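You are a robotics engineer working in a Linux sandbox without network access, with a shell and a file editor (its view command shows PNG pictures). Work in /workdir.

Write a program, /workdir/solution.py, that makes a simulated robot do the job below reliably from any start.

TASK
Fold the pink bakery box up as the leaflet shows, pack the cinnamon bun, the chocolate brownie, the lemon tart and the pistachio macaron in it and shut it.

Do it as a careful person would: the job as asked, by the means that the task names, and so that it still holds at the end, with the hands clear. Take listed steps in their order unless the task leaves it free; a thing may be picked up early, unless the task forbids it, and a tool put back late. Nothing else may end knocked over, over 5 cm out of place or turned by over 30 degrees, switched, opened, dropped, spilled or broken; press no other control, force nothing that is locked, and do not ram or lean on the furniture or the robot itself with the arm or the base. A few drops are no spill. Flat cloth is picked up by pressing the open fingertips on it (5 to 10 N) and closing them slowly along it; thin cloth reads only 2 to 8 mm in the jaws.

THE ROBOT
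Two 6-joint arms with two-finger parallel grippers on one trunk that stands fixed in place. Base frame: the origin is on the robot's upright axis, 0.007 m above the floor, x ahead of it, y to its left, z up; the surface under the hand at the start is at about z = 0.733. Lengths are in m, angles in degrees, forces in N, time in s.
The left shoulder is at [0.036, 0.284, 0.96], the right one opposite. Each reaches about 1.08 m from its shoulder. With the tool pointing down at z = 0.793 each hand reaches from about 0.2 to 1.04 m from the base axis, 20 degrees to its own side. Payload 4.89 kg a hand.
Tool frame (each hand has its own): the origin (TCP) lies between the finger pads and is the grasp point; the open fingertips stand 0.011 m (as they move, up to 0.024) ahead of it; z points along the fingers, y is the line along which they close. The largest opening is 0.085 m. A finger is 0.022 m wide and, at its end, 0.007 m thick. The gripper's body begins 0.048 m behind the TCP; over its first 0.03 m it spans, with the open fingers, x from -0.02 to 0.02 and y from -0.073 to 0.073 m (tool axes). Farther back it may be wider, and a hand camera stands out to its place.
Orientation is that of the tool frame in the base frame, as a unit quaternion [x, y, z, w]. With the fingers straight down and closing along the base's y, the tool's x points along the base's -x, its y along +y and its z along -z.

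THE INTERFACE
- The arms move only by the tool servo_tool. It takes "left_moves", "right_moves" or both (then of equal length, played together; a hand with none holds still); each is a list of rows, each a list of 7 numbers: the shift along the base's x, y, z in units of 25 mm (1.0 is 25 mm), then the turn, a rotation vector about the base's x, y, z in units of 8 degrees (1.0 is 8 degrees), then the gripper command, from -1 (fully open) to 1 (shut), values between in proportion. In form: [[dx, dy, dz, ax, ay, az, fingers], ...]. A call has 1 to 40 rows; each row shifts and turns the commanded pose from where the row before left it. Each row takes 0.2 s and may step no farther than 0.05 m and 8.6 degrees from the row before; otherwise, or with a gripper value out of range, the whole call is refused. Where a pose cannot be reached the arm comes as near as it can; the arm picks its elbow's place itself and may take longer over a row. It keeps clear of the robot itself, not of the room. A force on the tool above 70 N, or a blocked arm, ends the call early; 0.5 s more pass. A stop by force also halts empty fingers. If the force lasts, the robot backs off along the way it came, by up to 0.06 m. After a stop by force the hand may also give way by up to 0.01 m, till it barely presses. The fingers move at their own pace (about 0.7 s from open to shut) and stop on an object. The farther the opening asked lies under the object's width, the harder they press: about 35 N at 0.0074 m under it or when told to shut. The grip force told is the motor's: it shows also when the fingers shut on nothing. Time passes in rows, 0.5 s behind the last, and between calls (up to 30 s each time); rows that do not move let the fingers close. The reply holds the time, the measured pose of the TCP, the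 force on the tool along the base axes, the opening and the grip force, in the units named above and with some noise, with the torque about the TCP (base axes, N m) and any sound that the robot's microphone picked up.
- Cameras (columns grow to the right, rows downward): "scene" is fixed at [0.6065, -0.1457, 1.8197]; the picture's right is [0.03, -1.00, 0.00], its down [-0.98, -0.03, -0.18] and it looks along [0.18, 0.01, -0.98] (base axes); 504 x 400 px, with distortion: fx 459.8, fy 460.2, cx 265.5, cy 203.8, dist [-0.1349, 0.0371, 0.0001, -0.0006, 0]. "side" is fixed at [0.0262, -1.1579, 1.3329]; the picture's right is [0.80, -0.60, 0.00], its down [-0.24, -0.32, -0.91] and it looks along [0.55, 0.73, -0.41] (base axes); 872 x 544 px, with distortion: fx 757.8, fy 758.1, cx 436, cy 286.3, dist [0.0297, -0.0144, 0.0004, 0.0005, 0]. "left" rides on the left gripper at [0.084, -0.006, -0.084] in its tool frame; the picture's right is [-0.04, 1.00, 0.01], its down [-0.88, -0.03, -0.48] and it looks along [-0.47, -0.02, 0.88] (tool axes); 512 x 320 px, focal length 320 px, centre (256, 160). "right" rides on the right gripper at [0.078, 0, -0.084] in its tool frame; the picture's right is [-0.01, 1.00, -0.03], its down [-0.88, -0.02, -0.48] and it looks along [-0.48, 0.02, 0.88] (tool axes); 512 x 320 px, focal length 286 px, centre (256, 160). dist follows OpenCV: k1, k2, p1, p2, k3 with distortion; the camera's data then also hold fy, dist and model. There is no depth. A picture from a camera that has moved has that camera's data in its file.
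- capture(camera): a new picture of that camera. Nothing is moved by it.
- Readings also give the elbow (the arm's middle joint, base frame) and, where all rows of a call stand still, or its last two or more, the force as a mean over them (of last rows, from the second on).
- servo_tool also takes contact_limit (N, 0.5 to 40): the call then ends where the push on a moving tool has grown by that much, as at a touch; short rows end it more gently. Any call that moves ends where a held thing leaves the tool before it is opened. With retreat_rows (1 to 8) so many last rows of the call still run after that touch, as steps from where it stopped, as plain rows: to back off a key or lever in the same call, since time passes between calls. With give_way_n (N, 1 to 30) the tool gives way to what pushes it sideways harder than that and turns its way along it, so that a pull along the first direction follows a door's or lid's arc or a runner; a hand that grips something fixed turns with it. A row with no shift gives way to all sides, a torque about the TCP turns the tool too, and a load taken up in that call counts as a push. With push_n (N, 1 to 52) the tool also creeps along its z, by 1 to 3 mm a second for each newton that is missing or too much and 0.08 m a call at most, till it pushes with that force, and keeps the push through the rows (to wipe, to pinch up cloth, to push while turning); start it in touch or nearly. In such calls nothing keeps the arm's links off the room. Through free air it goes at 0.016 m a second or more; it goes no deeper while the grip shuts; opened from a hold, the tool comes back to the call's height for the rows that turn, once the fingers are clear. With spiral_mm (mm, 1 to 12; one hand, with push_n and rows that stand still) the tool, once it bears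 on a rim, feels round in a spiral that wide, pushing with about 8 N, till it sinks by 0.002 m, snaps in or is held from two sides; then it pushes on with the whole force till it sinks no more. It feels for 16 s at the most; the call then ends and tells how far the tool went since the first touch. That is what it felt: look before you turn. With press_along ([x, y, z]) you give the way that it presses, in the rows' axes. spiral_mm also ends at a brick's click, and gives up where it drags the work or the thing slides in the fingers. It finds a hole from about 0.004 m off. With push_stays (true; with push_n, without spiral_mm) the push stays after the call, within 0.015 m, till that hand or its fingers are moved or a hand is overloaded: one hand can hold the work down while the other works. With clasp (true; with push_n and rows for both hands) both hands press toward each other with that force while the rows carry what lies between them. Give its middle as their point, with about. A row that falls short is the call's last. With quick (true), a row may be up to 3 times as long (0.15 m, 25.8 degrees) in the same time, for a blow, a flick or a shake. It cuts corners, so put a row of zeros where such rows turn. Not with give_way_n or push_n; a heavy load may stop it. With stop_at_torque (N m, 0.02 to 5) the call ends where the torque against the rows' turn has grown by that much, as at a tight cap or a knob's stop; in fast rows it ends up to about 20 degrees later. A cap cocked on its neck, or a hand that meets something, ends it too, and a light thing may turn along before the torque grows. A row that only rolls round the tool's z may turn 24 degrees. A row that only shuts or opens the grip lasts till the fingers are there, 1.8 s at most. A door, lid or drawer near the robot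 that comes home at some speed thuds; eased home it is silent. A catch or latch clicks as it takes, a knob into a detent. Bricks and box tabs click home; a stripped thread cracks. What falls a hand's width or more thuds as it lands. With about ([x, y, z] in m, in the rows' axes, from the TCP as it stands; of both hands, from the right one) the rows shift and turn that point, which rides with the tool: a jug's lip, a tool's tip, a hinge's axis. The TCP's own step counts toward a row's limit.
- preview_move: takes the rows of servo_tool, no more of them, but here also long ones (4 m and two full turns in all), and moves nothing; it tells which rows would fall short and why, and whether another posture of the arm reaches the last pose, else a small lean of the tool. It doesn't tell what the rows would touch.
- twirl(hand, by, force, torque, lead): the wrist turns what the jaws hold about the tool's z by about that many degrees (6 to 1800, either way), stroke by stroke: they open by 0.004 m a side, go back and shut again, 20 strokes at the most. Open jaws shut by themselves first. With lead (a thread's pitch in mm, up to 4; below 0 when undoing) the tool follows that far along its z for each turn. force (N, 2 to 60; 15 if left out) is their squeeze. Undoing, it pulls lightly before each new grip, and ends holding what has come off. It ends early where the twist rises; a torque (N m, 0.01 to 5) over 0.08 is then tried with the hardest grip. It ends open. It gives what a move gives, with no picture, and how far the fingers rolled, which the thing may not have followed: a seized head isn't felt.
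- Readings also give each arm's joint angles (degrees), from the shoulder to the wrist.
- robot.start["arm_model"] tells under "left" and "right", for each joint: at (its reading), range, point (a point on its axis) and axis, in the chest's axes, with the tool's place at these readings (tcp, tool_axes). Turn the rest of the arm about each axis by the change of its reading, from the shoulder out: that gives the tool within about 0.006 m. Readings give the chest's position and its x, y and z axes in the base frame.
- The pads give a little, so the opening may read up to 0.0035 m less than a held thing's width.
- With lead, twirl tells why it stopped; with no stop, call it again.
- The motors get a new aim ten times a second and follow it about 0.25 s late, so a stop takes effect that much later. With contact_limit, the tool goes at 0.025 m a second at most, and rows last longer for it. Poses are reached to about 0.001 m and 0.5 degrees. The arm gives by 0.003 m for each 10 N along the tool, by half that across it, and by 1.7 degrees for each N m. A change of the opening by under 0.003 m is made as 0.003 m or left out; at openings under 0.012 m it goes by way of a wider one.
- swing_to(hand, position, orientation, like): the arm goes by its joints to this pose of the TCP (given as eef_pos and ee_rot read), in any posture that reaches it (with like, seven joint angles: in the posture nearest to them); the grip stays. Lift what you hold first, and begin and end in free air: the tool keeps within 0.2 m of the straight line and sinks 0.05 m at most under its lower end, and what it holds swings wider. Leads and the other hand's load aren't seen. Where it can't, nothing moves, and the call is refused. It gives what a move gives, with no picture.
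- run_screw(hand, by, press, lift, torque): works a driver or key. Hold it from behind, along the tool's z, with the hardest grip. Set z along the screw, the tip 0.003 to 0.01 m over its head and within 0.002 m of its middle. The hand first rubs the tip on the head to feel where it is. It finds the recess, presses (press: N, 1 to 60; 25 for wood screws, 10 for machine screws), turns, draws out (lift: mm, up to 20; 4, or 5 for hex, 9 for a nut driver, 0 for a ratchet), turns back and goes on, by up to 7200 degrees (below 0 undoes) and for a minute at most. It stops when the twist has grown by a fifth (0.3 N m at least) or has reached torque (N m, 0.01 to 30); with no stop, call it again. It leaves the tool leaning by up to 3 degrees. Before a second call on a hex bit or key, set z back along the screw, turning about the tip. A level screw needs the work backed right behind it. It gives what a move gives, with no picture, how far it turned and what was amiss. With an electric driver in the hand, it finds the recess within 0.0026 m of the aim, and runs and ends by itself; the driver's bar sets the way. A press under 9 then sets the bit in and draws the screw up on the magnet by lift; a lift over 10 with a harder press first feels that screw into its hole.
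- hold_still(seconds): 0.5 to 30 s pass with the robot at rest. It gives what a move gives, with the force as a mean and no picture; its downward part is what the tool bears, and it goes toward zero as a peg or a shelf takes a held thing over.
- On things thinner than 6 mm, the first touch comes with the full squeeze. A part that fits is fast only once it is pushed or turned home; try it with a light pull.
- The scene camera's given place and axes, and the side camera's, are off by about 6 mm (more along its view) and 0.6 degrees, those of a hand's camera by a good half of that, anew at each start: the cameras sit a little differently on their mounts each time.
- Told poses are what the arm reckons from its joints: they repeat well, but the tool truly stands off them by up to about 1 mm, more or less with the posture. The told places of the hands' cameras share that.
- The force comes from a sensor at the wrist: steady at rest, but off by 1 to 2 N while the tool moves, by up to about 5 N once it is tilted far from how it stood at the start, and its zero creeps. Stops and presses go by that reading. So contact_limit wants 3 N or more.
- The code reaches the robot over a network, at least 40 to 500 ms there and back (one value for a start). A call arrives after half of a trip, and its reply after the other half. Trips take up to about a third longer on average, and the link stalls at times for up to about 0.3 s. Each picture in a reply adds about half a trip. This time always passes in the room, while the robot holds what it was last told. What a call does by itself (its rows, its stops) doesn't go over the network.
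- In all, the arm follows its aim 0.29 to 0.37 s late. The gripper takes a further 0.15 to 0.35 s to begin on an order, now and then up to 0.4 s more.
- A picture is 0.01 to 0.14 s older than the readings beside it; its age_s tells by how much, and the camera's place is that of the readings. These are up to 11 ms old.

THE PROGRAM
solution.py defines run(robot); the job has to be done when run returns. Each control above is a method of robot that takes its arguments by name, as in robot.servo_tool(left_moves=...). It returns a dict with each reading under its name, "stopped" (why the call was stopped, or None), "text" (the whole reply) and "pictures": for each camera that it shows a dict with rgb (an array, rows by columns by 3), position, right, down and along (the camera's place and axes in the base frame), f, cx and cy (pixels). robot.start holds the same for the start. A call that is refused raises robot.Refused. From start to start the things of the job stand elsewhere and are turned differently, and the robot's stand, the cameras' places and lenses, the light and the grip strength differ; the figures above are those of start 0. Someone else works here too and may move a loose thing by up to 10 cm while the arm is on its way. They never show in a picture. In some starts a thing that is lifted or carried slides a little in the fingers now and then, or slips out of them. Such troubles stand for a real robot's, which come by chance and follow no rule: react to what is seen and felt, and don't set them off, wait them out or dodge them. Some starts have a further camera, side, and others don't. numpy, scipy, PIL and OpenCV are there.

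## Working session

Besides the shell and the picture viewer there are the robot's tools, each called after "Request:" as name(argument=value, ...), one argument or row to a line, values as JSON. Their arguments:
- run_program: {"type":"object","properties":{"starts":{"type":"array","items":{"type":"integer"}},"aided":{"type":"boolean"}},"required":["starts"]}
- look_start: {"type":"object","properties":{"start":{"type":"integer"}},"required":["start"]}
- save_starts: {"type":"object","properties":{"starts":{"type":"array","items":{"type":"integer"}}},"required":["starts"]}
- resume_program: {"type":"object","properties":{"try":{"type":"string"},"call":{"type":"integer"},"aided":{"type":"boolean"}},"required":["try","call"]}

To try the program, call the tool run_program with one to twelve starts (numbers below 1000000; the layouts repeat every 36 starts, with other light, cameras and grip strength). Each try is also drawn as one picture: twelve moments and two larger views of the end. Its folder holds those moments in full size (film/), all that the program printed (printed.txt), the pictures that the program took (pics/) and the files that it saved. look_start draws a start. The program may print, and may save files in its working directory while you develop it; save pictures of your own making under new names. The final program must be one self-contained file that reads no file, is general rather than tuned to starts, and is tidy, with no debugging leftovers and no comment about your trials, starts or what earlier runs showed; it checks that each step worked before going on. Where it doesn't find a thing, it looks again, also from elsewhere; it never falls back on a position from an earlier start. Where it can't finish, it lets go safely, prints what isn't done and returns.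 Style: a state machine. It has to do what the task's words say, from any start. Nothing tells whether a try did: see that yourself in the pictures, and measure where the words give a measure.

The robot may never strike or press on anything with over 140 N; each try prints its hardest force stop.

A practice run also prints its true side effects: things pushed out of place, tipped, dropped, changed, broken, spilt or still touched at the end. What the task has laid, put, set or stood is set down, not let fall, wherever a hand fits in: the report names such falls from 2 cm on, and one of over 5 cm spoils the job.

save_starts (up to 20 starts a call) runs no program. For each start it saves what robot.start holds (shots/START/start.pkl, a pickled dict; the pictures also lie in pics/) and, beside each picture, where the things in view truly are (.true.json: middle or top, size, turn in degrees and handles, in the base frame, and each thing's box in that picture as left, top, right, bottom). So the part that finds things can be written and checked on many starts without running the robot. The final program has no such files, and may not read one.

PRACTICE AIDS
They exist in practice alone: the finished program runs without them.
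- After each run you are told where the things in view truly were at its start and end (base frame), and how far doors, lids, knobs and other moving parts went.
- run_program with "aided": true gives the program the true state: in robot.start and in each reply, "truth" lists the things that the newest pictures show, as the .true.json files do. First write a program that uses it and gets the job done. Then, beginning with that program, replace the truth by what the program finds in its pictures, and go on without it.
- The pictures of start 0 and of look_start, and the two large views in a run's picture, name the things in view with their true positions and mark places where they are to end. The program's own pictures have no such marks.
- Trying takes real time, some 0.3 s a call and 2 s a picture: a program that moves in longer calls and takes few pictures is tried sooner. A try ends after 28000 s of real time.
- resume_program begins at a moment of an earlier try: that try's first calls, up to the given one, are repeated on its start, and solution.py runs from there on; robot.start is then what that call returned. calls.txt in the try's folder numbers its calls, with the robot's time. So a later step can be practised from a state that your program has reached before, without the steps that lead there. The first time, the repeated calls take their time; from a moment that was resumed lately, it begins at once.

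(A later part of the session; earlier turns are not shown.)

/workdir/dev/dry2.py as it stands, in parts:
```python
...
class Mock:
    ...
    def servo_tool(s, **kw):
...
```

```bash
cd /workdir; cat src/c_arms.py src/d_plan.py src/e_pastry.py
```

```text
# ------------------------------------------------------------------ moving

OPEN = 85.0
HALF_FINGER = 11.0
JAW_STEP = 3.1
TOUCHING, HOLDING_GENTLY = 0.25, 2.0
SHOULDERS = {'left': np.array([60, 420, 960]), 'right': np.array([60, -420, 960])}
DOWN = Rotation.from_quat([0, 1, 0, 0])
Pose = namedtuple('Pose', 'position rotation gap rows', defaults=(None, None, None, 1))


def finger_length(gap):
    """How far the fingertips stand ahead of the grasp point at this opening."""
    return np.sqrt(57.15 ** 2 - (gap / 2 - 5.3) ** 2) - 32.8


def leaning(toward, angle):
    return turn(arc(V, -U, toward), angle)


def stance(roll=0, toward=0, lean=0):
    """Fingers down, rolled (0: closing along v, camera on the near side), wrist leaning to a bearing."""
    return leaning(toward, lean) * turn(W, roll) * DOWN


def at(point, rotation, gap=0.0, rows=1, x=0.0, y=0.0):
    """The pose that brings the fingertips' end, at x and y of the tool, to a point."""
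    return Pose(np.subtract(point, rotation.apply([x, y, finger_length(gap)])), rotation, gap, rows)


def shifted(pose, by, rows=1):
    return pose._replace(position=pose.position + by, rows=rows)


def drawn_back(pose, by):
    return shifted(pose, -by * pose.rotation.apply(W))


def posture(hand, position, axes):
    """With the tool there (base frame): the arm's spare reach, its wrist's roll and its wrist's three joints."""
    side = 1 if hand == 'right' else -1
    wrist = position - 242 * axes[..., 2] - SHOULDERS[hand]
    swing = np.arctan2(wrist[..., 1], wrist[..., 0]) - side * np.arcsin(
        np.minimum(134 / np.hypot(wrist[..., 0], wrist[..., 1]), 1))
    across = np.stack([-np.sin(swing), np.cos(swing), 0 * swing], -1)
    link = np.cross(axes[..., 2], across)
    link /= np.linalg.norm(link, axis=-1, keepdims=True)
    roll = bearing(-np.sum(link * axes[..., 0], -1), np.sum(link * axes[..., 1], -1))
    joints = np.array([wrist, wrist - 100 * link, wrist - 100 * link - 134 * side * across])
    return 817 - np.linalg.norm(joints[2], axis=-1), roll, joints + SHOULDERS[hand]


def posture_in(frame, hand, pose):
    return posture(hand, frame.to_base(pose.position), (frame.rotation * pose.rotation).as_matrix())


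def facing(point, rotation, distance=150):
    """The pose from which the hand's camera has a point in the middle of its picture, clear of the fingers."""
    return Pose(np.subtract(point, rotation.apply([44 - 0.43 * distance, 0, distance])), rotation, OPEN)


def overlooking(frame, hand, point, distance):
    """The steepest view of a point that an arm can reach."""
    toward = bearing(*(frame.from_base(SHOULDERS[hand]) - point)[:2])
    poses = [facing(point, stance(toward - 180, toward, lean), distance) for lean in range(0, 45, 5)]
    return max(poses, key=lambda pose: min(posture_in(frame, hand, pose)[0], 12))


def between(start, end, share):
    swing = (end.rotation * start.rotation.inv()).as_rotvec(degrees=True)
    return Pose(start.position + share * (end.position - start.position), turn(swing, share) * start.rotation,
                start.gap + share * (end.gap - start.gap))


class Arms:
    """Leads the hands through poses that are given in the frame of the work."""

    def __init__(self, robot):
        self.robot, self.reading, self.frame = robot, robot.start, Frame()
        self.aims = {hand: Pose(gap=self.gap(hand)) for hand in HANDS}
        self.pressing, self.clicks = dict.fromkeys(HANDS), 0
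        self.take_aims(*HANDS)

    def take_aims(self, *hands):
        """Takes the measured poses for the commanded ones, as the robot does after a stop."""
        for hand in hands:
            self.aims[hand] = Pose(1000 * np.array(self.reading[hand + '_eef_pos']),
                                   Rotation.from_quat(self.reading[hand + '_ee_rot']), self.aims[hand].gap)

    def aim(self, hand):
        position, rotation, gap, _ = self.aims[hand]
        return Pose(self.frame.from_base(position), self.frame.rotation.inv() * rotation, gap)

    def gap(self, hand):
        return float(np.clip(1000 * self.reading[hand + '_finger_gap'], 0, OPEN))

    def squeeze(self, hand):
        return self.reading[hand + '_finger_force']

    def force(self, hand):
        return self.frame.rotation.apply(np.array(self.reading[hand + '_wrist_force']), inverse=True)

    def tip(self, hand, x=0.0, y=0.0):
        """Where the fingertips' end is measured to be."""
        offset = Rotation.from_quat(self.reading[hand + '_ee_rot']).apply([x, y, finger_length(self.gap(hand))])
        return self.frame.from_base(1000 * np.array(self.reading[hand + '_eef_pos']) + offset)

    def track(self, hand, poses, step):
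        """The commanded poses, row by row in the base frame, that lead through these poses."""
        track = [self.aims[hand]]
        for position, rotation, gap, rows in poses:
            start = track[-1]
            end = Pose(start.position if position is None else self.frame.to_base(position),
                       start.rotation if rotation is None else self.frame.rotation * rotation,
                       start.gap if gap is None else gap)
            rows = int(np.ceil(max(rows, np.linalg.norm(end.position - start.position) / step,
                                   np.degrees((end.rotation * start.rotation.inv()).magnitude()) / 8)))
            track += [between(start, end, (i + 1) / rows) for i in range(rows)]
        return track

    def move(self, hand, *poses, step=40.0, carrying=False, **options):
        """Moves a hand through poses; tells whether a touch, or the loss of its load, ended the move."""
        track = self.track(hand, poses, step)
        while len(track) > 1:
            part = track[:41]
            rows = [[*(b.position - a.position) / 25, *(b.rotation * a.rotation.inv()).as_rotvec(degrees=True) / 8,
                     np.clip(1 - 2 * b.gap / OPEN, -1, 1)] for a, b in zip(part, part[1:])]
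            self.reading = self.robot.servo_tool(**{hand + '_moves': np.array(rows).tolist()}, **options)
            self.aims[hand], track = part[-1], track[40:]
            self.clicks += self.reading['text'].count('click')
            reason = self.reading['stopped']
            if reason:
                self.take_aims(*HANDS)
                if carrying or 'contact_limit' in options:
                    return True
                if 'force' in reason or 'block' in reason:
                    raise Failed(f'the {hand} arm was stopped: {reason}')
                track = self.rejoin(hand, part[1:], track[1:], step)
        return False

    def rejoin(self, hand, begun, rest, step):
        """What is left of a track after card that the jaws had squeezed has slid out of them."""
        here = self.aims[hand]
        passed = np.argmin([np.linalg.norm(pose.position - here.position) for pose in begun])
        self.aims[hand] = here._replace(gap=begun[passed].gap)
        return self.track(hand, [Pose(self.frame.from_base(pose.position), self.frame.rotation.inv() * pose.rotation,
                                      pose.gap) for pose in begun[passed:] + rest], step)

    def travel(self, hand, pose, *further):
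        """Moves through free air, rolling the way round that the wrist allows, and checks the arrival."""
        start = self.aim(hand)
        pose = pose._replace(gap=start.gap if pose.gap is None else pose.gap)
        rolls = [posture_in(self.frame, hand, end)[1] for end in (start, pose)]
        unrolled = [end._replace(rotation=end.rotation * turn(W, -roll)) for end, roll in zip((start, pose), rolls)]
        midway = between(*unrolled, 0.5)
        self.move(hand, midway._replace(rotation=midway.rotation * turn(W, np.mean(rolls))), pose, Pose())
        if np.linalg.norm(1000 * np.array(self.reading[hand + '_eef_pos']) - self.aims[hand].position) > 12:
            self.take_aims(hand)
            raise Failed(f'the {hand} hand fell short of its place')
        if further:
            self.move(hand, *further)

    def rise(self, hand, by):
        self.move(hand, shifted(self.aim(hand), by * W, 3))

    def wait(self, seconds):
        self.reading = self.robot.hold_still(seconds=seconds)

    def steady_squeeze(self, hand):
        """The grip force, which jitters on soft things, as the middle one of three readings."""
        forces = [self.squeeze(hand)]
        while len(forces) < 3 and (max(forces) > TOUCHING / 2 or self.reading['stopped']):
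            self.move(hand, Pose(), carrying=True)
            forces.append(self.squeeze(hand))
        return np.median(forces)

    def grip_gently(self, hand, narrowest, soft):
        """Closes the jaws until they just hold something, and tells whether they do.

        The jaws make no step under 3 mm. They feel for the first touch in small steps, each by way
        of a wider opening; from there on, what is soft takes whole steps and is not let go again.
        """
        force = self.steady_squeeze(hand)
        while force < HOLDING_GENTLY and self.aims[hand].gap > narrowest:
            steps = [-JAW_STEP] if soft and force > TOUCHING else [JAW_STEP, -0.7]
            self.move(hand, *[Pose(gap=self.aims[hand].gap + step) for step in steps], carrying=True)
            force = self.steady_squeeze(hand)
        return force > HOLDING_GENTLY / 2

    def carry(self, hand, pose):
        """Moves what the jaws hold gently, taking a loose hold in; tells whether it is still held."""
        for _ in range(4):
            stopped = self.move(hand, pose._replace(gap=None), step=15, carrying=True)
            if (stopped or self.squeeze(hand) < HOLDING_GENTLY / 2) and self.steady_squeeze(hand) < TOUCHING:
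                self.move(hand, Pose(gap=self.aims[hand].gap - JAW_STEP), carrying=True)
                if self.steady_squeeze(hand) < TOUCHING:
                    return False
            if not stopped:
                return True
        raise Failed(f'the {hand} arm keeps being stopped')

    def hold_down(self, hand, point, rotation, force):
        """Sets the shut fingers on the card and leaves them pressing there."""
        if self.pressing[hand] == point:
            return
        self.let_up(hand)
        spot = at(point, rotation)
        self.travel(hand, shifted(spot, 95 * W), shifted(spot, 30 * W), shifted(spot, 8 * W, 2))
        self.pressing[hand] = point
        self.move(hand, shifted(spot, -force / 6 * W, 6))
        self.move(hand, Pose(rows=5), shifted(self.aim(hand), -force / 20 * U, 2),
                  push_n=force, push_stays=True, press_along=[0, 0, -1])
        if self.force(hand)[2] < force / 2:
            raise Failed(f'the {hand} hand found nothing to hold down')

    def let_up(self, hand, by=(0, 0, 110)):
        if self.pressing[hand]:
            self.pressing[hand] = None
            self.move(hand, shifted(self.aim(hand), by, 4), Pose(rows=2))
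            self.take_aims(hand)


# ------------------------------------------------------- poses at the box

WORKPLACE = (800, 0, 738)
PARKING = {'left': np.array([400, 330, 1020]), 'right': np.array([400, -520, 1020])}
BACK_HINGE = np.array([0, -91.5, CARD / 2])
LID_HINGE = BACK_HINGE + 53.1 * W
FRONT_FOOT = 93.0 * V
HOLDING = stance(-90, 120, 25)
BESIDE = stance(0, 135, 20)
PRYING = stance(90, -90, 24)
PINCHING = stance(0, 180, 26)
ROLLING = leaning(90, 8) * stance(0, 180, 28)
PINCH = at((0, 88, 16), PINCHING, 5, 3)
OVER_LID = at((0, -260, 245), stance(90, -90, 10), OPEN)


def lid_axes(angle):
    """The directions along the lid and out of its inner face when it is raised by this angle."""
    return arc(-V, W, angle), arc(W, V, angle)


def behind_lid(angle, radius, rows=1):
    """The shut fingers against the outside of the raised lid."""
    lean = np.interp(angle, (50, 90), (50, 28))
    return at(BACK_HINGE + radius * lid_axes(angle)[0] - CARD / 2 * lid_axes(angle)[1],
              stance(90, -90, lean), rows=rows, x=-HALF_FINGER)


def on_lid(angle, radius, rows=2):
    """The shut fingers on the lid when it is bent by this angle over the upright back wall."""
    out, inward = lid_axes(90 + angle)
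    return at(LID_HINGE + radius * out - CARD / 2 * inward + 2 * W, stance(90, -90, 30), rows=rows,
              x=np.interp(angle, (50, 70), (-HALF_FINGER, HALF_FINGER)))


def on_flap(slope, bend, rows=2, off=0.0):
    """The shut fingers on the flap, with the lid at this slope and the flap bent by this angle."""
    point = (LID_HINGE + 173.4 * arc(V, W, slope) + 27 * arc(V, W, slope - bend)
             + (CARD / 2 + off) * arc(V, W, slope - bend + 90))
    return at(point, stance(-90, 110, 30), rows=rows, x=-HALF_FINGER)


def astride_rim(side, raised, bend, twist, gap, rows=1, off=0.0):
    """The jaws round the rim of a wing (side 0: the flap) that is bent by one angle, turned by another."""
    up, inward = lid_axes(raised)
    if side:
        hinge, out, end, width, slant = BACK_HINGE + 184 * up + 82 * side * U, side * U, up, 46, 15
    else:
        hinge, out, end, width, slant = BACK_HINGE + 226.5 * up, up, -U, 47, 85
    flat, across = arc(out, inward, twist), arc(out, inward, twist + 90)
    z, x = -arc(end, flat, slant), arc(flat, -end, slant)
    rim = hinge + width * arc(out, inward, bend) + CARD / 2 * arc(out, inward, bend - 90)
    point = rim - 15 * flat + HALF_FINGER * x + (gap / 2 - off) * across
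    x = x if side else -x
    return at(point, Rotation.from_matrix(np.c_[x, np.cross(z, x), z]), gap, rows)


def on_wing(side, bend, rows=1):
    """The shut fingers against a wing of the lid, which lies flat."""
    out = side * U
    rim = 82 * out - 235 * V + CARD / 2 * W + 46 * arc(out, W, bend) + CARD / 2 * arc(out, W, bend - 90)
    point = (rim - np.interp(bend, (60, 110), (13, 9)) * arc(out, W, max(bend, 90))
             + np.interp(bend, (25, 35, 90, 135), (22, 13, 13, 7)) * out)
    return at(point, stance(90, -90, 15), rows=rows, x=HALF_FINGER)


def tipped(pinch, angle):
    """The pinch on the front wall when the tray is tipped onto its front edge."""
    rotation = turn(U, -angle)
    return Pose(FRONT_FOOT + rotation.apply(pinch.position - FRONT_FOOT), rotation * pinch.rotation)


def board_gap(board, place, front):
    """How far the box's front, at this distance from its middle, keeps from the board."""
    rim = np.linspace((-95, front, 0), (95, front, 0), 12)
    outside = abs(board.from_base(place.to_base(rim))[:, :2]) - BOARD[:2] / 2
    return np.linalg.norm(np.maximum(outside, 0), axis=1).min()


def spare_reach(place, poses):
    return min(posture_in(place, hand, pose)[0] for hand, pose in poses)


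def place_for_blank(edge, board, box):
    """Where both arms reach the flat blank best; its near side lies well on or well over the table's edge."""
    farthest = [('left', at((0, 47, 58), ROLLING)), ('left', at((3, 78, 100), HOLDING)),
                ('right', at((128, 120, 90), stance(90, 180, 10))),
                ('right', at((115, 45, 90), leaning(0, 3.5) * PRYING, OPEN))]
    (inset, here, _), options = edge.from_base(box.origin), []
    for closer in range(-60, 200, 5):
        for shift in range(-200, 101, 10):
            place = edge.moved(inset - closer, here + shift, 0, box.yaw - edge.yaw)
            pried, *corners = edge.from_base(place.to_base([(-140, 45, 0), (-88, -92, 0), (-88, 92, 0)]))[:, 0]
            gap = board_gap(board, place, 204)
            if gap > 30 and abs(pried) > 20 and min(corners) > 10:
                merit = (min(spare_reach(place, farthest), 25) + min(gap, 55) / 10
                         - abs(closer) / 8 - abs(shift) / 40)
                options.append((merit, place))
    return max(options, key=lambda option: option[0])[1]


def place_for_tray(edge, board, box):
    """Where the lid's wings are in the right arm's reach and the tray is handy for packing."""
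    farthest = [('left', PINCH), ('right', astride_rim(FAR, 32, 0, 45, 60, off=40)),
                ('right', astride_rim(FAR, 68, 0, 45, 60, off=40)), ('right', shifted(on_wing(FAR, 25), 90 * W))]
    packing = [(hand, at((0, 0, 60), stance())) for hand in HANDS]
    here, options = edge.from_base(box.origin)[1], []
    for inset in range(120, 201, 20):
        for shift in range(-40, 121, 20):
            for yaw in range(0, -26, -5):
                place = edge.moved(inset, here + shift, 0, yaw)
                wing = edge.from_base(place.to_base([-82, -235, 0]))[0]
                if board_gap(board, place, 95) > 80:
                    merit = (min(spare_reach(place, farthest), 25) + min(spare_reach(place, packing), 10) / 10
                             + min(wing, 20) / 5 + inset / 40 + yaw / 10 - abs(shift) / 100)
                    options.append((merit, place))
    return max(options, key=lambda option: option[0])[1]


# ---------------------------------------------------------------- pastries

Pastry = namedtuple('Pastry', 'width height square soft hue tint strokes stroke_width radius level')
ICING = [[(-18.5, 12), (-12, -11), (-6, 13), (0, -13), (6, 13), (12.5, -11), (18.5, 12)]]
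ALMONDS = [[(-11.5, -10), (-10, -10)], [(-2, 10), (-2, 11.5)], [(9.5, -4), (10.5, -3)]]
SPOT = [[(0, 0), (0, 0)]]
PASTRIES = {
    'cinnamon bun': Pastry(52, 28, False, True, (0.34, 0.37), (0, 0, 1), ICING, 3, 21, 26),
    'chocolate brownie': Pastry(46.5, 24, True, True, (0.4, 0.25), (0.5, 0.5, 0), ALMONDS, 8, 20, 24),
    'lemon tart': Pastry(53, 21, False, True, (0.18, 1.1), (0, -0.5, 1), SPOT, 12, 20, 20),
    'pistachio macaron': Pastry(46.5, 26, False, False, (-0.03, 0.5), (-2, 2.4, -0.4), SPOT, 47, 31, 12),
}
LIKELY, SURE = 0.4, 0.58


def mark_pattern(pastry, yaw, scale):
    """The pattern, one mm to a pixel, by which a pastry is known from above."""
    size = 2 * pastry.radius + 1
    fine = np.zeros((5 * size, 5 * size), np.float32)
    for stroke in pastry.strokes:
        points = scale * np.array(stroke) @ [[sin(yaw), cos(yaw)], [cos(yaw), -sin(yaw)]] + pastry.radius
        cv2.polylines(fine, [np.int32(np.round(5 * points + 2))], False, 1, 5 * pastry.stroke_width)
    return cv2.GaussianBlur(cv2.resize(fine, (size, size), interpolation=cv2.INTER_AREA), (0, 0), 1.3)


def search_pastry(view, pastry, around, reach):
    """How like the pastry the best match near a place is, and the frame of that match's underside."""
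    steps = np.arange(-reach - pastry.radius, reach + pastry.radius + 1.0)
    colour = view.plan(around, steps, steps, pastry.level)
    span = np.arange(-pastry.radius, pastry.radius + 1)
    disc = np.float32(np.hypot(span, span[:, None]) <= pastry.radius)
    disc /= disc.sum()

    def mean(image, weights=1):
        return cv2.matchTemplate(np.float32(image), np.float32(disc * weights), cv2.TM_CCORR)

    def likeness(yaw, scale=1):
        pattern = mark_pattern(pastry, yaw, scale)
        pattern -= np.sum(disc * pattern)
        _, score, _, (j, i) = cv2.minMaxLoc(gain * mean(tinted, pattern / np.sqrt(np.sum(disc * pattern ** 2))))
        return score, i - reach, j - reach, yaw

    tinted = np.maximum(colour @ pastry.tint, 0)
    red, yellow = (mean(colour[..., i] - colour[..., i + 1]) - hue for i, hue in enumerate(pastry.hue))
    gain = np.exp(-(red / 0.4) ** 2 - (yellow / (0.15 + 1.3 * pastry.hue[1])) ** 2)
    gain /= np.sqrt(mean(tinted ** 2) - mean(tinted) ** 2 + 0.004)
    best = max(map(likeness, range(0, 360, 360 if pastry.strokes is SPOT else 8)))
    score, u, v, yaw = max(likeness(best[3] + more, scale) for more in range(-4, 5, 2) for scale in (0.92, 1, 1.08))
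    return score, around.moved(u, v, 0, yaw)


def footing(box, board, place):
    """A place, put at the height of what bears a pastry there: the tray, the board or the table."""
    off_board = np.max((abs(board.from_base(place.origin)) - BOARD / 2)[:2])
    height = CARD if in_tray(box, place) else BOARD[2] * np.interp(off_board, (0, 18, 28), (1, 0.7, 0))
    return Frame([*place.origin[:2], box.origin[2] + height])


def in_tray(box, place):
    return np.all(abs(box.from_base(place.origin))[:2] < 80)


def pastry_points(pastry, place, box):
    """Points on a pastry's skin, in the box's frame."""
    ring = np.array([arc(U, V, angle) for angle in range(0, 360, 15)])
    if pastry.square:
        ring /= abs(ring).max(axis=1, keepdims=True)
    skin = [ring * pastry.width / 2 * out + pastry.height * up * W for out, up in ((1, 0.4), (1, 1), (0.4, 1))]
    return box.from_base(place.to_base(np.vstack(skin)))


def clearance(points, positions, axes, gap):
    """How far the gripper, in each of several poses, keeps from the nearest of these points."""
    tip, half = finger_length(gap), gap / 2
    parts = [((-11, half, tip - 42), (11, half + 13, tip)), ((-19, 0, -50), (19, half + 28, tip - 42)),
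             ((-22, 0, -80), (22, 73, -48)), ((-57, 0, -260), (45, 45, -78)), ((45, 0, -125), (106, 24, -78))]
    local = (points - positions[:, None]) @ axes
    local[..., 1] = abs(local[..., 1])
    return np.min([np.maximum(low - local, local - high).max(axis=2).min(axis=1) for low, high in parts], axis=0)


def grasp(pastry, foot, heading, lean):
    """The jaws round a pastry that stands at foot; a positive lean raises the camera."""
    rotation = stance(heading, heading, lean)
    z, tip = rotation.apply(W), 5.5 + 8 * sin(abs(lean))
    return at(foot + pastry.height / 2 * W + z * (tip - pastry.height / 2) / z[2], rotation, pastry.width - 4)


SLOTS = [np.array([u, v, CARD]) for u in (33, -33) for v in (-36, 35)]
HEADINGS, LEANS = np.arange(0, 360, 15), (0, 12, -12, 22, 30, 38)
CARRY = 70.0
Transfer = namedtuple('Transfer', 'merit name hand lean take slot put')


def rate_grasps(box, hand, pastry, foot, headings, lean, gap, obstacles):
    """The margin, in reach, in roll or in room, that each heading of a grasp leaves, and the wrist's rolls."""
    poses = [grasp(pastry, foot, heading, lean) for heading in headings]
    positions = np.array([pose.position for pose in poses])
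    axes = np.array([pose.rotation.as_matrix() for pose in poses])
    reach, roll, joints = posture(hand, box.to_base(positions + 90 * W), box.rotation.as_matrix() @ axes)
    room = [cdist(box.from_base(joint) - 90 * W, obstacles).min(axis=1) / 3 - 18 for joint in joints]
    return np.min([reach - 3, (170 - abs(roll)) / 2, clearance(obstacles, positions, axes, gap), *room], axis=0), roll


def plan_transfer(box, angles, board, places, name):
    """The hand, the grasp and the slot with which a pastry gets into the tray most safely."""
    pastry, foot = PASTRIES[name], box.from_base(places[name].origin)
    others = np.vstack([pastry_points(PASTRIES[other], places[other], box) for other in places if other != name])
    walls = transform(folded(angles)[RIMS.panel], RIMS.point)[::2]
    slab = box.from_base(board.to_base(np.mgrid[-0.5:0.5:25j, -0.5:0.5:10j, 0:1].reshape(3, -1).T * BOARD))
    obstacles = np.vstack([others, walls[walls[:, 2] > 15], slab[slab[:, 2] > foot[2] + 4]])
    takes = places[name].yaw - box.yaw + np.arange(0, 360, 90) if pastry.square else HEADINGS
    swing = abs((HEADINGS - takes[:, None] + 180) % 360 - 180)
    options = []
    for hand, lean in product(HANDS, LEANS):
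        taking, first_roll = rate_grasps(box, hand, pastry, foot, takes, lean, pastry.width + 20, obstacles)
        for slot in SLOTS:
            putting, last_roll = rate_grasps(box, hand, pastry, slot, HEADINGS, lean, pastry.width + 10, obstacles)
            room = np.linalg.norm((others - slot)[:, :2], axis=1).min() - pastry.width / 2
            merits = (np.minimum(taking[:, None], 8) + np.minimum(putting, 8) + 3 * min(room - 4, 0)
                      - abs(lean) / 12 - swing / 90 - 99 * (abs(last_roll - first_roll[:, None]) + swing > 240))
            i, j = np.unravel_index(merits.argmax(), merits.shape)
            options.append(Transfer(merits[i, j], name, hand, lean, takes[i], slot, HEADINGS[j]))
    return max(options, key=lambda option: option.merit)
```

```bash
cd /workdir; cat dev/st.sh; dev/st.sh 049_start17 bend_near_wing bend_far_wing crease_far_wing | cut -c1-170 | head -70
```

```text
#!/bin/bash
# st.sh run state...: the log of these states
R=$1; shift; for S in "$@"; do awk -v s="== $S" '/^==/{on=($0==s)} on' /workdir/runs/$R/log.txt | sed 's/  */ /g; s/ $//; s/^\(#[0-9]*\) [0-9]*s/\1/' | grep -v '^#[0-9]* \(scene\|left\|right\)$' | tr '\n' ';'; echo; done
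== bend_near_wing;#207 L(-2,88,16) F(-3,2,12) g10/17 [0,0,0 0 0];#208 R(-131,-170,164) F(0,0,0) g60/0;#209 R(-131,-250,87) F(0,3,-1) g60/0;#210 R(-117,-243,99) F(-1,3,-1)
== bend_far_wing;#218 L(-1,85,15) F(-1,0,10) g10/16 [0,-3,1 0 0];#219 R(135,-171,163) F(1,0,0) g60/0 [-1,-3,1 0 0];#220 R(135,-252,86) F(0,2,0) g60/0 [-1,-3,0 0 0] LID3;#
== crease_far_wing;#257 L(-1,87,14) F(-1,0,8) g10/17 [0,-2,1 -1 0];#258 R(146,-223,100) F(0,0,0) g0/19;#259 R(146,-223,10) F(1,0,0) g0/18;#260 R(55,-227,12) F(8,-6,4) g0/
```

```bash
cd /workdir; dev/st.sh 049_start17 raise_back bend_near_wing bend_far_wing bend_flap lay_lid_flat crease_near_wing crease_far_wing | cut -c1-2600; echo; dev/st.sh 049_start7 bend_far_wing crease_far_wing;  dev/st.sh 049_start8 bend_far_wing crease_far_wing
```

```text
== raise_back;#196 L(-3,87,15) F(-1,-1,2) g10/16 [-1,-2,1 0 0];#197 R(0,-436,168) F(0,3,-1) g0/19;#198 L(-3,94,16) F(0,-1,1) g10/16 [-1,9,41 0 26];#199 R(0,-339,63) F(0,2,-1) g0/18 LID-2;#200 L(-4,87,16) F(-1,-1,1) g10/17 [-1,-2,3 0 1] LID8;#201 R(0,-40,232) F(1,0,-1) g0/13 [-1,-1,3 0 1] LID17 FLAP2;#202;#203 R(0,-289,262) F(0,3,-1) g0/18 [-1,-1,1 0 0];#204 R(1,-260,244) F(0,0,0) g85/0 LID5; locate -1,-1,0 0.2 share 0.83 [0,0,1 0 0];raise_back#195 ~38 [0,0,1 0 0] LID5;
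== bend_near_wing;#207 L(-2,88,16) F(-3,2,12) g10/17 [0,0,0 0 0];#208 R(-131,-170,164) F(0,0,0) g60/0;#209 R(-131,-250,87) F(0,3,-1) g60/0;#210 R(-117,-243,99) F(-1,3,-1) g20/0 LID3;#211 R(-96,-224,130) F(-3,1,0) g7/4 [2,-1,0 0 0] RW65;#212 R(-67,-225,130) F(-2,1,2) g8/7 [4,-1,0 1 0] RW95 LID6;#213 R(-92,-228,123) F(0,3,0) g44/0 [4,-1,1 1 0] RW49;#214 R(-92,-130,180) F(1,0,-1) g44/0 [3,-1,1 1 0];#215 R(2,-260,244) F(0,0,0) g85/0; locate 2,2,0 1.3 share 0.83 [0,-3,1 0 0];bend_near_wing#206 ~47 [0,-3,1 0 0] RW49;
== bend_far_wing;#218 L(-1,85,15) F(-1,0,10) g10/16 [0,-3,1 0 0];#219 R(135,-171,163) F(1,0,0) g60/0 [-1,-3,1 0 0];#220 R(135,-252,86) F(0,2,0) g60/0 [-1,-3,0 0 0] LID3;#221 R(121,-244,98) F(1,2,-1) g20/0 [-1,-3,1 0 0];#222 R(99,-226,130) F(4,1,1) g9/10 [-5,-4,0 -3 0] LID5 LW36;#223 R(71,-227,130) F(3,-1,2) g9/10 [-7,-4,0 -4 0] LID9 LW69;#224 R(96,-229,122) F(0,2,-1) g44/0 [-5,-3,0 -3 0] LID4 LW33;#225 R(96,-131,179) F(1,-1,0) g44/0 [-5,-4,1 -3 0];#226 R(4,-260,243) F(1,0,-1) g85/0 [-5,-3,1 -2 0]; locate -3,-2,0 -2.8 share 0.73 [-2,-1,1 1 0];bend_far_wing#217 ~37 [-2,-1,1 1 0] LW33;
== bend_flap;#229 L(-4,87,14) F(-1,-2,10) g10/16 [-1,-1,1 1 0];#230 R(15,-209,244) F(0,-3,1) g59/0 [-1,-1,0 1 0];#231 R(15,-330,127) F(0,0,0) g59/0;#232 R(15,-310,132) F(0,0,-1) g20/0; stop: stopped in row 8 (right hand): the held thing left the tool; the comma;#233 R(15,-277,153) F(1,-4,2) g6/1 STOP [-1,-2,0 1 0] LID6 FLAP68;#234 R(11,-279,153) F(2,-4,2) g6/1 [-1,-1,1 1 0] FLAP66;#235 R(11,-263,146) F(0,-6,3) g7/1 FLAP99;#236 R(11,-281,145) F(0,-2,0) g44/0 [0,-2,1 1 0] LID4 FLAP50;#237 R(11,-205,210) F(0,-4,1) g44/0 [0,-1,1 1 0];#238 R(0,-260,246) F(0,0,0) g85/0 [0,-2,1 1 0]; locate -1,1,0 1.3 share 0.84 [1,-3,1 -1 0];bend_flap#228 ~48 [1,-3,1 -1 0] FLAP50;
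== lay_lid_flat;#241 L(-1,86,15) F(-1,-1,0) g10/16 [1,-2,2 0 0];#242 R(11,-179,248) F(0,-2,0) g0/18;#243 R(11,-250,6) F(0,0,0) g0/13 [1,-3,1 0 0] LID1;#244 R(11,-250,96) F(0,-1,-1) g0/18 [1,-2,1 0 0];#245 R(-1,-289,196) F(1,0,0) g85/0; locate 1,-1,0 0.0 share 0.85 [0,-1,1 0 0];lay_lid_flat#240 ~0 [0,-1,1 0 0] LID1;
== crease_near_wing;#248 L(-2,87,14) F(-2,1,9) g10/16 [0,-2,0 0 0];#249 R(-148,-225,100) F(1,0,0) g0/18;#250 R(-147,-225,11) F(0,0,0) g0/19;#251 R(-51,-224,13) F(0,1,7) g0/18 [5,-1,1 2 0] RW155;#252 RW157;#253 R(-113,-224,105) F(0,0,-1) g0/19 [3,-2,1 1 0] RW94;#254 R(-21,-267,158) F(0,0,0) g85/0; locate 2,0,0 1.2 share 0.85 [1,-2,1 0 0];crease_near_wing#247 ~94 [1,-2,1 0 0] RW94 LS89;
== crease_far_wing;#257 L(-1,87,14) F(-1,0,8) g10/17 [0,-2,1 -1 0];#258 R(146,-223,100) F(0,0,0) g0/19;#259 R(146,-223,10) F(1,0,0) g0/18;#260 R(55,-227,12) F(8,-6,4) g0/18 [-23,0,1 -14 0] LW15;#261 LW11;#262 R(112,-224,104) F(1,0,-1) g0/18 [-3,-2,1 -2 0] LW28;#263 R(20,-267,157) F(1,0,0) g85/0; locate -2,-1,0 -1.2 share 0.82 [0,-1,1 -1 0]; FAILED the fold stands at 34 degrees instead of 100;crease_far_wing#256 ~34 FAILED the fold stands at 34 degrees instead of 100 [0,-1,1 -1 0] LW28;#266 R(27,-266,159) F(1,0,0) g85/0 [0,-1,1 0 0];#267 R(-330,-327,277) F(1,-1,0) g85/0 [0,-1,1 -1 0];#268 L(-1,88,12) F(0,-1,1) g34/0 [0,0,0 -1 0] WT84;#269 L(-1,88,110) F(-1,-1,1) g34/0;#270 L(-2,88,149) F(0,-1,0) g34/0;#271 L(-335,521,278) F(0,0,0) g85/0;#273 L(-32,28,188) F(0,0,0) g85/0 [-4,-1,0 0 0]; locate -1,-1,0 0.8 share 0.89 [-2,0,0 0 0];#275 L(-30,29,189) F(0,0,0) g85/0 [-2,0,0 0 0];#276 L(-339,520,278) F(1,0,0) g85/0;== crease_far_wing;#277 L(-1,88,106) F(0,-1,0) g34/0;#278 L(-1,88,17) F(-1,-1,1) g34/0;#279 L(0,88,12) F(-2,1,8) g10/22 IW97;#280 R(146,-223,98) F(0,0,0) g0/18 [-2,-1,0 0 0];#281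 R(146,-224,9) F(0,1,0) g0/18 [-2,-1,1 0 0];#282 R(54,-227,10) F(7,-6,4) g0/19 [-25,1,1 -13 0] LW12;#283 LW9;#284 R(112,-225,104) F(1,0,0) g0/18 [-3,0,1 1 0] LW27;#285 R(19,-268,156) F(1,0,0) g85/0; locate -3,1,0 0.3 share 0.82 [0,-1,1 0 0]; FAILED the fold stands at 32 degrees instead of 100;crease_far_wing#276 ~32 FAILED the fold stands at 32 degrees instead of 100 [0,-1,1 0 0];#288 R(22,-269,158) F(1,0,0) g85/0 [0,-1,1 0 0];#289 R(-329,-329,277) F(1,-1,0) g85/0;#290 L(2,87,9) F(-1,-1,1) g34/0 [0,-1,0 0 0] WT82;#291 L(3,87,109) F(0,0,0) g34/0;#292 L(3,87,149) F(-1,-1,0) g34/0;#293 L(-333,521,278) F(0,0,-1) g85/0;#295 L(-33,28,189) F(0,0,0) g85/0 [-4,-1,0 1 0]; locate -2,2,0 0.8 share 0.84 [-2,-3,0 0 0];#297 L(-30,26,189) F(0,0,0) g85/0 [-2,-3,0 0 0];#298 L(-336,517,278) F(0,0,0) g85/0;== crease_far_wing;#299 L(-1,87,106) F(0,-1,0) g34/0;#300 L(-1,87,16) F(0,-1,0) g34/0;#301 L(-1,87,12) F(-2,1,7) g9/23 [-2,-2,0 0 0] IW99;#302 R(145,-224,97) F(1,0,0) g0/17;#303 R(145,-224,8) F(1,0,0) g0/17;#304 R(55,-225,12) F(7,-1,9) g0/17 [-12,-2,1 -6 0] LW116;#305 LW118;#306 R(111,-225,102) F(0,1,-1) g0/17 [-4,-2,0 -1 0] LW70;#307 R(19,-269,155) F(1,0,0) g85/0 [-3,-2,1 -1 0];#309 scene [-3,-2,0 -1 0]; locate -3,-1,0 -0.4 share 0.82 [1,-2,0 0 0]; FAILED the fold stands at 70 degrees instead of 100;crease_far_wing#298 ~70 FAILED the fold stands at 70 degrees instead of 100 [1,-2,0 0 0] IW99 WT82 LW70;#310 R(25,-268,157) F(1,0,-1) g85/0 [1,-2,1 0 0];#311 R(-325,-333,276) F(1,-1,0) g85/0 [2,-1,

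== bend_far_wing;#227 L(-1,86,15) F(0,-1,6) g10/23 [0,-3,1 0 0];#228 R(131,-169,164) F(0,0,0) g61/0;#229 R(131,-251,87) F(0,2,1) g61/0;#230 R(117,-243,99) F(0,2,1) g20/0;#231 R(95,-224,129) F(1,2,1) g10/12 [-2,-3,1 -1 0] LW56;#232 R(66,-225,129) F(1,1,2) g8/9 [-3,-3,1 -2 0] LW96;#233 R(91,-228,123) F(0,1,2) g44/0 LW47;#234 R(92,-131,179) F(0,0,0) g44/0;#235 R(0,-259,243) F(0,1,0) g84/0 [-3,-3,1 -1 0]; locate -3,-1,0 -2.0 share 0.82 [0,-2,1 1 0];bend_far_wing#226 ~48 [0,-2,1 1 0] LW47;
== crease_far_wing;#266 L(-2,87,14) F(-1,-1,8) g10/23 [0,-1,1 0 0];#267 R(146,-224,100) F(0,0,0) g0/27;#268 R(145,-224,10) F(0,0,0) g0/28;#269 R(52,-224,13) F(-1,0,8) g0/28 [-5,-2,1 -2 0] LID0 LW156;#270 LW159;#271 R(111,-225,105) F(0,1,0) g0/27 [-4,-3,1 -2 0] LID2 LW95;#272 R(19,-268,157) F(0,1,0) g85/0; locate -6,0,0 -1.3 share 0.70 [1,-3,1 -1 0];crease_far_wing#265 ~101 [1,-3,1 -1 0] LW95;
== bend_far_wing;#225 L(-3,85,15) F(-1,2,11) g10/17 [1,-3,1 0 0];#226 R(130,-169,164) F(0,0,0) g60/0;#227 R(130,-250,87) F(0,2,1) g60/0 [1,-3,1 -1 0];#228 R(116,-243,99) F(-1,1,0) g20/0 [0,-3,1 -1 0];#229 R(94,-223,129) F(1,1,0) g9/13 [-2,-3,1 -2 0] LW56;#230 R(65,-224,129) F(1,1,2) g8/9 [-3,-3,1 -2 0] LW96;#231 R(91,-227,123) F(-1,2,1) g44/0 LW47;#232 R(91,-130,181) F(0,0,0) g44/0;#233 R(-2,-260,244) F(1,1,0) g85/0 [-2,-3,1 -2 0]; locate -3,0,0 -2.0 share 0.91 [1,-3,1 0 0];bend_far_wing#224 ~46 LW47;
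== crease_far_wing;#264 L(-2,87,15) F(0,1,8) g10/17 [2,-1,1 -1 0];#265 R(146,-224,100) F(0,1,0) g0/20;#266 R(146,-224,10) F(-1,1,0) g0/19;#267 R(53,-224,14) F(1,2,10) g0/20 [-4,-2,1 -4 0] LID0 LW143;#268 LW146;#269 R(112,-224,104) F(0,1,0) g0/20 [-2,-2,1 -3 0] LID2 LW87;#270 R(19,-267,157) F(0,1,0) g85/0; locate -4,-1,0 -2.8 share 0.92 [1,-1,1 0 0]; FAILED the fold stands at 87 degrees instead of 100;crease_far_wing#263 ~87 FAILED the fold stands at 87 degrees instead of 100 [1,-1,1 0 0] LW87;#273 R(36,-265,159) F(0,1,-1) g85/0 [1,-1,1 0 0];#274 R(-327,-380,263) F(1,0,-1) g85/0 BW2;#275 L(-4,87,15) F(-1,1,0) g34/0 [2,0,1 1 0];#276 L(-4,88,110) F(0,1,0) g34/0;#277 L(-4,89,150) F(0,1,0) g34/0;#278 L(-382,467,263) F(-1,0,0) g85/0;#280 L(-34,23,189) F(-1,1,0) g85/0 [-4,-5,1 2 0]; locate -2,-4,0 1.0 share 0.90 [-1,-1,1 1 0];#282 L(-31,27,189) F(-1,0,0) g85/0 [-1,-1,1 1 0];#283 L(-385,466,263) F(0,0,0) g85/0;== crease_far_wing;#284 L(0,88,107) F(-1,1,0) g35/0;#285 L(1,87,18) F(0,0,0) g35/0;#286 L(1,87,14) F(-2,2,8) g9/24 IW100;#287 R(147,-223,99) F(0,1,0) g0/18;#288 R(147,-223,10) F(0,1,0) g0/18;#289 R(52,-223,11) F(-2,1,6) g0/18 [-4,-1,1 -1 0] LID0 LW166;#290;#291 R(112,-223,105) F(0,1,-1) g0/18 [-3,-2,1 0 0] LID2 LW100;#292 R(20,-266,157) F(0,0,-1) g85/0 [-2,-1,1 0 0]; locate -5,-1,0 0.0 share 0.90 [2,-1,1 0 0];crease_far_wing#283 ~100 [2,-1,1 0 0] LW100;
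```

```bash
cd /workdir; for r in runs/049_* runs/045_*; do echo -n "$(basename $r) "; grep -o 'R([-0-9]*,-2[56][0-9],24[0-9]) F([^)]*) g8[45]' $r/log.txt | cut -d' ' -f1 | tr -d 'R' | tr '\n' ' '; echo; done; sed -n '212,222p' runs/049_start17/calls.txt | cut -c1-250
```

```text
049_start10 (0,-260,245) (-1,-259,244) (1,-258,244) (3,-256,243) (0,-259,246) (0,-259,245) (-1,-260,244) 
049_start11 (0,-260,245) (1,-260,244) (-1,-260,244) (-2,-260,243) (-2,-259,245) (-3,-260,244) (-6,-260,245) 
049_start12 (-1,-261,245) (0,-260,245) (-1,-260,244) (2,-259,245) (1,-261,245) (0,-262,246) (-5,-258,245) 
049_start13 (1,-260,245) (1,-259,244) (1,-259,244) (-2,-257,244) (-1,-257,245) (-3,-256,245) (-4,-256,245) 
049_start14 (0,-260,244) (1,-261,243) (2,-261,243) (3,-261,242) (-1,-260,245) (1,-261,245) (-2,-263,245) 
049_start15 (-1,-261,244) (0,-261,243) (0,-261,243) (1,-260,245) (1,-260,246) (1,-262,246) (-4,-261,246) 
049_start16 (-1,-260,245) (-1,-261,244) (-1,-261,244) (-2,-261,244) (2,-262,244) (1,-268,244) 
049_start17 (0,-260,245) (1,-260,244) (2,-260,244) (4,-260,243) (0,-260,246) 
049_start18 (0,-260,245) (-1,-259,244) (0,-259,244) (-1,-261,245) (1,-260,246) (0,-260,245) (-4,-263,245) 
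049_start19 (0,-261,245) (1,-260,244) (1,-260,246) (1,-260,245) (1,-260,245) (-4,-257,245) 
049_start7 (0,-261,245) (1,-261,245) (0,-260,244) (0,-259,243) (0,-260,245) (-1,-260,245) (-4,-261,245) 
049_start8 (0,-261,245) (0,-261,244) (-1,-259,244) (-2,-260,244) (1,-260,245) (0,-259,245) (-4,-260,245) 
045_start0 (0,-260,244) (1,-260,244) (0,-259,244) (2,-257,243) (1,-257,245) (2,-259,244) (-2,-262,245) 
045_start1 (-1,-260,245) (-1,-259,245) (-2,-259,245) (-3,-260,244) (0,-260,245) (1,-260,245) (-1,-264,245) 
045_start16 (0,-260,245) (0,-260,244) (-2,-260,244) (0,-260,245) (-1,-260,244) (-3,-262,244) 
045_start2 (0,-261,244) (1,-261,243) (0,-260,242) (-1,-261,244) (-1,-260,244) (-6,-267,244) 
045_start22 (0,-260,245) (0,-260,244) (-1,-259,244) (-1,-261,244) (0,-261,245) (-1,-261,245) (-3,-261,245) 
045_start24 (-1,-260,245) (-1,-261,244) (1,-262,245) (0,-261,246) (2,-261,245) (-1,-263,246) 
045_start28 (-1,-260,244) (0,-261,244) (1,-263,244) (0,-261,244) (0,-260,245) (1,-260,244) (-1,-268,245) 
045_start3 (-1,-261,244) (0,-261,244) (1,-262,243) (1,-260,243) (0,-261,246) (1,-262,246) (-4,-263,245) 
045_start34 (-1,-261,245) (0,-260,245) (0,-260,244) (0,-260,245) (-1,-262,245) (-2,-260,245) 
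045_start4 (0,-260,244) (1,-258,244) (0,-260,244) (2,-259,243) (1,-262,246) (0,-263,246) (-5,-265,246) 
045_start5 (0,-260,245) (0,-260,244) (-1,-259,244) (0,-260,244) (0,-262,244) (-6,-263,245) 
045_start6 (-1,-260,244) (0,-259,244) (0,-258,243) (0,-257,245) (0,-257,245) (0,-257,245) (-2,-257,245) 
212 579.2 s servo_tool
213 582.1 s servo_tool
214 584.1 s servo_tool
215 589.8 s servo_tool
216 590.1 s capture
217 590.6 s capture
218 604.8 s servo_tool
219 611.6 s servo_tool
220 614.1 s servo_tool
221 616.1 s servo_tool
222 619.5 s servo_tool
```

```bash
cd /workdir; cat > solution.py <<'EOF'
import numpy as np
from scipy.spatial.transform import Rotation as R
def run(robot):
    last = robot.start
    def go(tag, rows):
        nonlocal last
        r = robot.servo_tool(right_moves=[list(map(float, x)) + [-1] for x in rows])
        d = (np.array(r['right_eef_pos']) - last['right_eef_pos']) * 1000
        a = (R.from_quat(r['right_ee_rot']) * R.from_quat(last['right_ee_rot']).inv()).as_rotvec(degrees=True)
        s = np.sum(rows, 0)
        print(tag, 'asked', np.round(s[:3] * 25, 2), np.round(s[3:] * 8, 2), 'got', np.round(d, 2), np.round(a, 2), r['stopped'])
        last = r
    z = [0] * 6
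    go('zero', [z] * 3)
    go('a', [[0.004, 0.0004, 0.014, 0, 0, 0]] * 36 + [z] * 3)
    go('b', [[0.1449, -0.1451, 0.14049, 0, 0, 0]] * 36 + [z] * 3)
    go('b-', [[-0.1449, 0.1451, -0.14049, 0, 0, 0]] * 36 + [z] * 3)
    go('c', [[0, 0, 0, 0.004, 0.014, 0.0249]] * 36 + [z] * 3)
    go('c-', [[0, 0, 0, -0.004, -0.014, -0.0249]] * 36 + [z] * 3)
    for k in range(3):
        go('fast', [[1.2, 0, 0, 0, 0, 0.9]] * 4)
        go('back', [[-0.3, 0, 0, 0, 0, -0.225]] * 16 + [z] * 3)
    for k in range(2):
        go('fast', [[1.2, 0, 0, 0, 0, 0.9]] * 4)
        go('zero', [z] * 3)
        go('back', [[-0.3, 0, 0, 0, 0, -0.225]] * 16 + [z] * 3)
    print((np.array(last['right_eef_pos']) - robot.start['right_eef_pos']) * 1000)
    print(last['text'])
EOF
```

```text
(no output)
```

Request:
run_program(
  starts=[17],
  aided=true,
)

```text
start 17: the program ran to its end; ended at 83 s after 18 calls; force stops 0; side effects: none; picture: runs/050_start17/film.png
truly, at the start (base frame, m): pink bakery box middle [0.758, -0.191, 0.732], turned 173.0 degrees; cinnamon bun middle [0.622, 0.155, 0.759], turned 42.0 degrees; pink bakery box inside top [0.758, -0.192, 0.734], turned 173.0 degrees; chocolate brownie middle [0.718, 0.156, 0.756], turned -91.0 degrees; lemon tart middle [0.781, 0.13, 0.755], turned 11.0 degrees; pistachio macaron middle [0.853, 0.13, 0.757], turned 37.0 degrees; walnut serving board middle [0.747, 0.143, 0.737], turned -98.0 degrees; pink bakery box right back ear middle [0.632, -0.294, 0.732], turned to 0.0 degrees (shut 90.0, open 0.0); dish cloth middle [0.813, 0.593, 0.892], its own corners [[0.736, 0.664, 0.892], [0.737, 0.66, 0.894], [0.888, 0.658, 0.893], [0.888, 0.659, 0.892]], 52% lying open; pink bakery box right side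 middle [0.646, -0.177, 0.732], turned to 0.0 degrees (shut 90.0, open 0.0); pink bakery box right lid wing middle [0.628, -0.411, 0.732], turned to 0.0 degrees (shut 90.0, open 0.0); pink bakery box back wall middle [0.744, -0.308, 0.732], turned to -0.0 degrees (shut 90.0, open 0.0); pink bakery box lid middle [0.731, -0.42, 0.732], turned to 0.0 degrees (shut 90.0, open 0.0); pink bakery box right front ear middle [0.66, -0.06, 0.732], turned to -0.0 degrees (shut 90.0, open 0.0); pink bakery box inner wall middle [0.78, -0.014, 0.732], turned to -0.0 degrees (shut 90.0, open 0.0); pink bakery box front wall middle [0.773, -0.073, 0.732], turned to -0.0 degrees (shut 90.0, open 0.0)
truly, at the end (base frame, m): pink bakery box middle [0.758, -0.191, 0.732], turned 173.0 degrees; cinnamon bun middle [0.622, 0.155, 0.759], turned 42.0 degrees; pink bakery box inside top [0.758, -0.192, 0.734], turned 173.0 degrees; chocolate brownie middle [0.718, 0.156, 0.756], turned -91.0 degrees; lemon tart middle [0.781, 0.13, 0.755], turned 11.0 degrees; pistachio macaron middle [0.853, 0.13, 0.757], turned 37.0 degrees; walnut serving board middle [0.747, 0.143, 0.737], turned -98.0 degrees; dish cloth middle [0.813, 0.593, 0.892], its own corners [[0.736, 0.664, 0.892], [0.737, 0.66, 0.894], [0.888, 0.658, 0.893], [0.888, 0.659, 0.892]], 52% lying open; pink bakery box right back ear middle [0.632, -0.294, 0.732], turned to 0.0 degrees (shut 90.0, open 0.0); pink bakery box right side middle [0.646, -0.177, 0.732], turned to 0.0 degrees (shut 90.0, open 0.0); pink bakery box right lid wing middle [0.628, -0.411, 0.732], turned to 0.0 degrees (shut 90.0, open 0.0); pink bakery box back wall middle [0.744, -0.308, 0.732], turned to -0.0 degrees (shut 90.0, open 0.0); pink bakery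 box lid middle [0.731, -0.42, 0.732], turned to 0.0 degrees (shut 90.0, open 0.0); pink bakery box right front ear middle [0.66, -0.06, 0.732], turned to -0.0 degrees (shut 90.0, open 0.0); pink bakery box inner wall middle [0.78, -0.014, 0.732], turned to -0.0 degrees (shut 90.0, open 0.0); pink bakery box wall top middle [0.776, -0.044, 0.732], turned to -0.0 degrees (shut 90.0, open 0.0)
truly, parts that move: pink bakery box right back ear turns from 90 (shut) to 0 (open) degrees: 0 at the start, 0 to 0 on the way, 0 at the end; pink bakery box right side turns from 90 (shut) to 0 (open) degrees: 0 at the start, 0 to 0 on the way, 0 at the end; pink bakery box right lid wing turns from 90 (shut) to 0 (open) degrees: 0 at the start, 0 to 0 on the way, 0 at the end; pink bakery box back wall turns from 90 (shut) to 0 (open) degrees: -0 at the start, -0 to -0 on the way, -0 at the end; pink bakery box lid turns from 90 (shut) to 0 (open) degrees: 0 at the start, 0 to 0 on the way, 0 at the end; pink bakery box right front ear turns from 90 (shut) to 0 (open) degrees: -0 at the start, -0 to -0 on the way, -0 at the end; pink bakery box inner wall turns from 90 (shut) to 0 (open) degrees: -0 at the start, -0 to -0 on the way, -0 at the end; pink bakery box front wall turns from 90 (shut) to 0 (open) degrees: -0 at the start, -0 to -0 on the way, -0 at the end
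. 0.] [0. 0. 0.] None
a asked [ 3.6   0.36 12.6 ] [0. 0. 0.] got [ 3.5  0.5 14.5] [0. 0. 0.] None
b asked [ 130.41 -130.59  126.44] [0. 0. 0.] got [ 129.7 -130.6  126.1] [0. 0. 0.] None
b- asked [-130.41  130.59 -126.44] [0. 0. 0.] got [-129.3  130.2 -125.7] [0. 0. 0.] None
c asked [0. 0. 0.] [1.15 4.03 7.17] got [ 0.4 -0.1 -0.1] [0.91 4.02 6.87] None
c- asked [0. 0. 0.] [-1.15 -4.03 -7.17] got [-0.8  0.2  0. ] [-0.57 -4.   -7.  ] None
fast asked [120.   0.   0.] [ 0.   0.  28.8] got [119.9  -0.6  -0.4] [-0.22  0.17 29.07] None
back asked [-120.    0.    0.] [  0.    0.  -28.8] got [-119.6    0.5    0.3] [ -0.2    0.08 -29.07] None
fast asked [120.   0.   0.] [ 0.   0.  28.8] got [119.8   0.3  -0.3] [ 0.2   0.04 28.96] None
back asked [-120.    0.    0.] [  0.    0.  -28.8] got [-1.203e+02 -8.000e-01 -1.000e-01] [ -0.2   -0.52 -28.96] None
fast asked [120.   0.   0.] [ 0.   0.  28.8] got [1.202e+02 5.000e-01 1.000e-01] [ 0.08  0.05 28.96] None
back asked [-120.    0.    0.] [  0.    0.  -28.8] got [-1.195e+02  0.000e+00  1.000e-01] [  0.03  -0.03 -28.85] None
fast asked [120.   0.   0.] [ 0.   0.  28.8] got [ 1.196e+02 -1.000e-01 -2.000e-01] [ 0.2   0.26 28.85] None
zero asked [0 0 0] [0 0 0] got [0.4 0.1 0.3] [-0.16 -0.28  0.  ] None
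back asked [-120.    0.    0.] [  0.    0.  -28.8] got [-120.6    0.3   -0.3] [  0.2   -0.22 -28.73] None
fast asked [120.   0.   0.] [ 0.   0.  28.8] got [120.1  -0.3   0.5] [-0.32  0.34 28.48] None
zero asked [0 0 0] [0 0 0] got [ 0.  -0.2 -0.2] [ 0.06 -0.22  0.  ] None
back asked [-120.    0.    0.] [  0.    0.  -28.8] got [-120.2    0.2   -0.3] [  0.12   0.2  -28.94] None
[ 3.3  0.1 14.3]
clock: 83.3
left_eef_pos: [0.7113, 0.2935, 0.9955]
left_ee_rot: [0.0, 1.0, 0.0, 0.0]
left_wrist_force: [0.3, -0.2, 0.4]
left_mean force: [0.36, -0.11, 0.47]
left_ft_torque: [0.03, 0.04, 0.01]
left_finger_gap: 0.0852
left_finger_force: 0.0
left_joint angles: [-0.7, 24.1, 0.0, 82.2, 106.3, 90.0, -0.7]
left_elbow: [0.2339, 0.4149, 1.3479]
right_eef_pos: [0.5707, -0.2716, 1.0658]
right_ee_rot: [0.002, 1.0, -0.001, 0.0]
right_wrist_force: [0.5, -0.9, -0.3]
right_mean force: [0.18, -0.65, -0.27]
right_ft_torque: [0.17, 0.08, 0.02]
right_finger_gap: 0.0852
right_finger_force: 0.1
right_joint angles: [1.6, 4.1, 0.0, 97.1, 101.2, 90.1, 1.8]
right_elbow: [0.0899, -0.4121, 1.3839]
right joints allow a turn about the tool's z of: [170.0, -170.0]
chest position: [0.0001, 0.0001, 0.9598]
chest axes: [[1.0, 0.0, 0.0], [0.0, 1.0, 0.0], [0.0, 0.0, 1.0]]
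```

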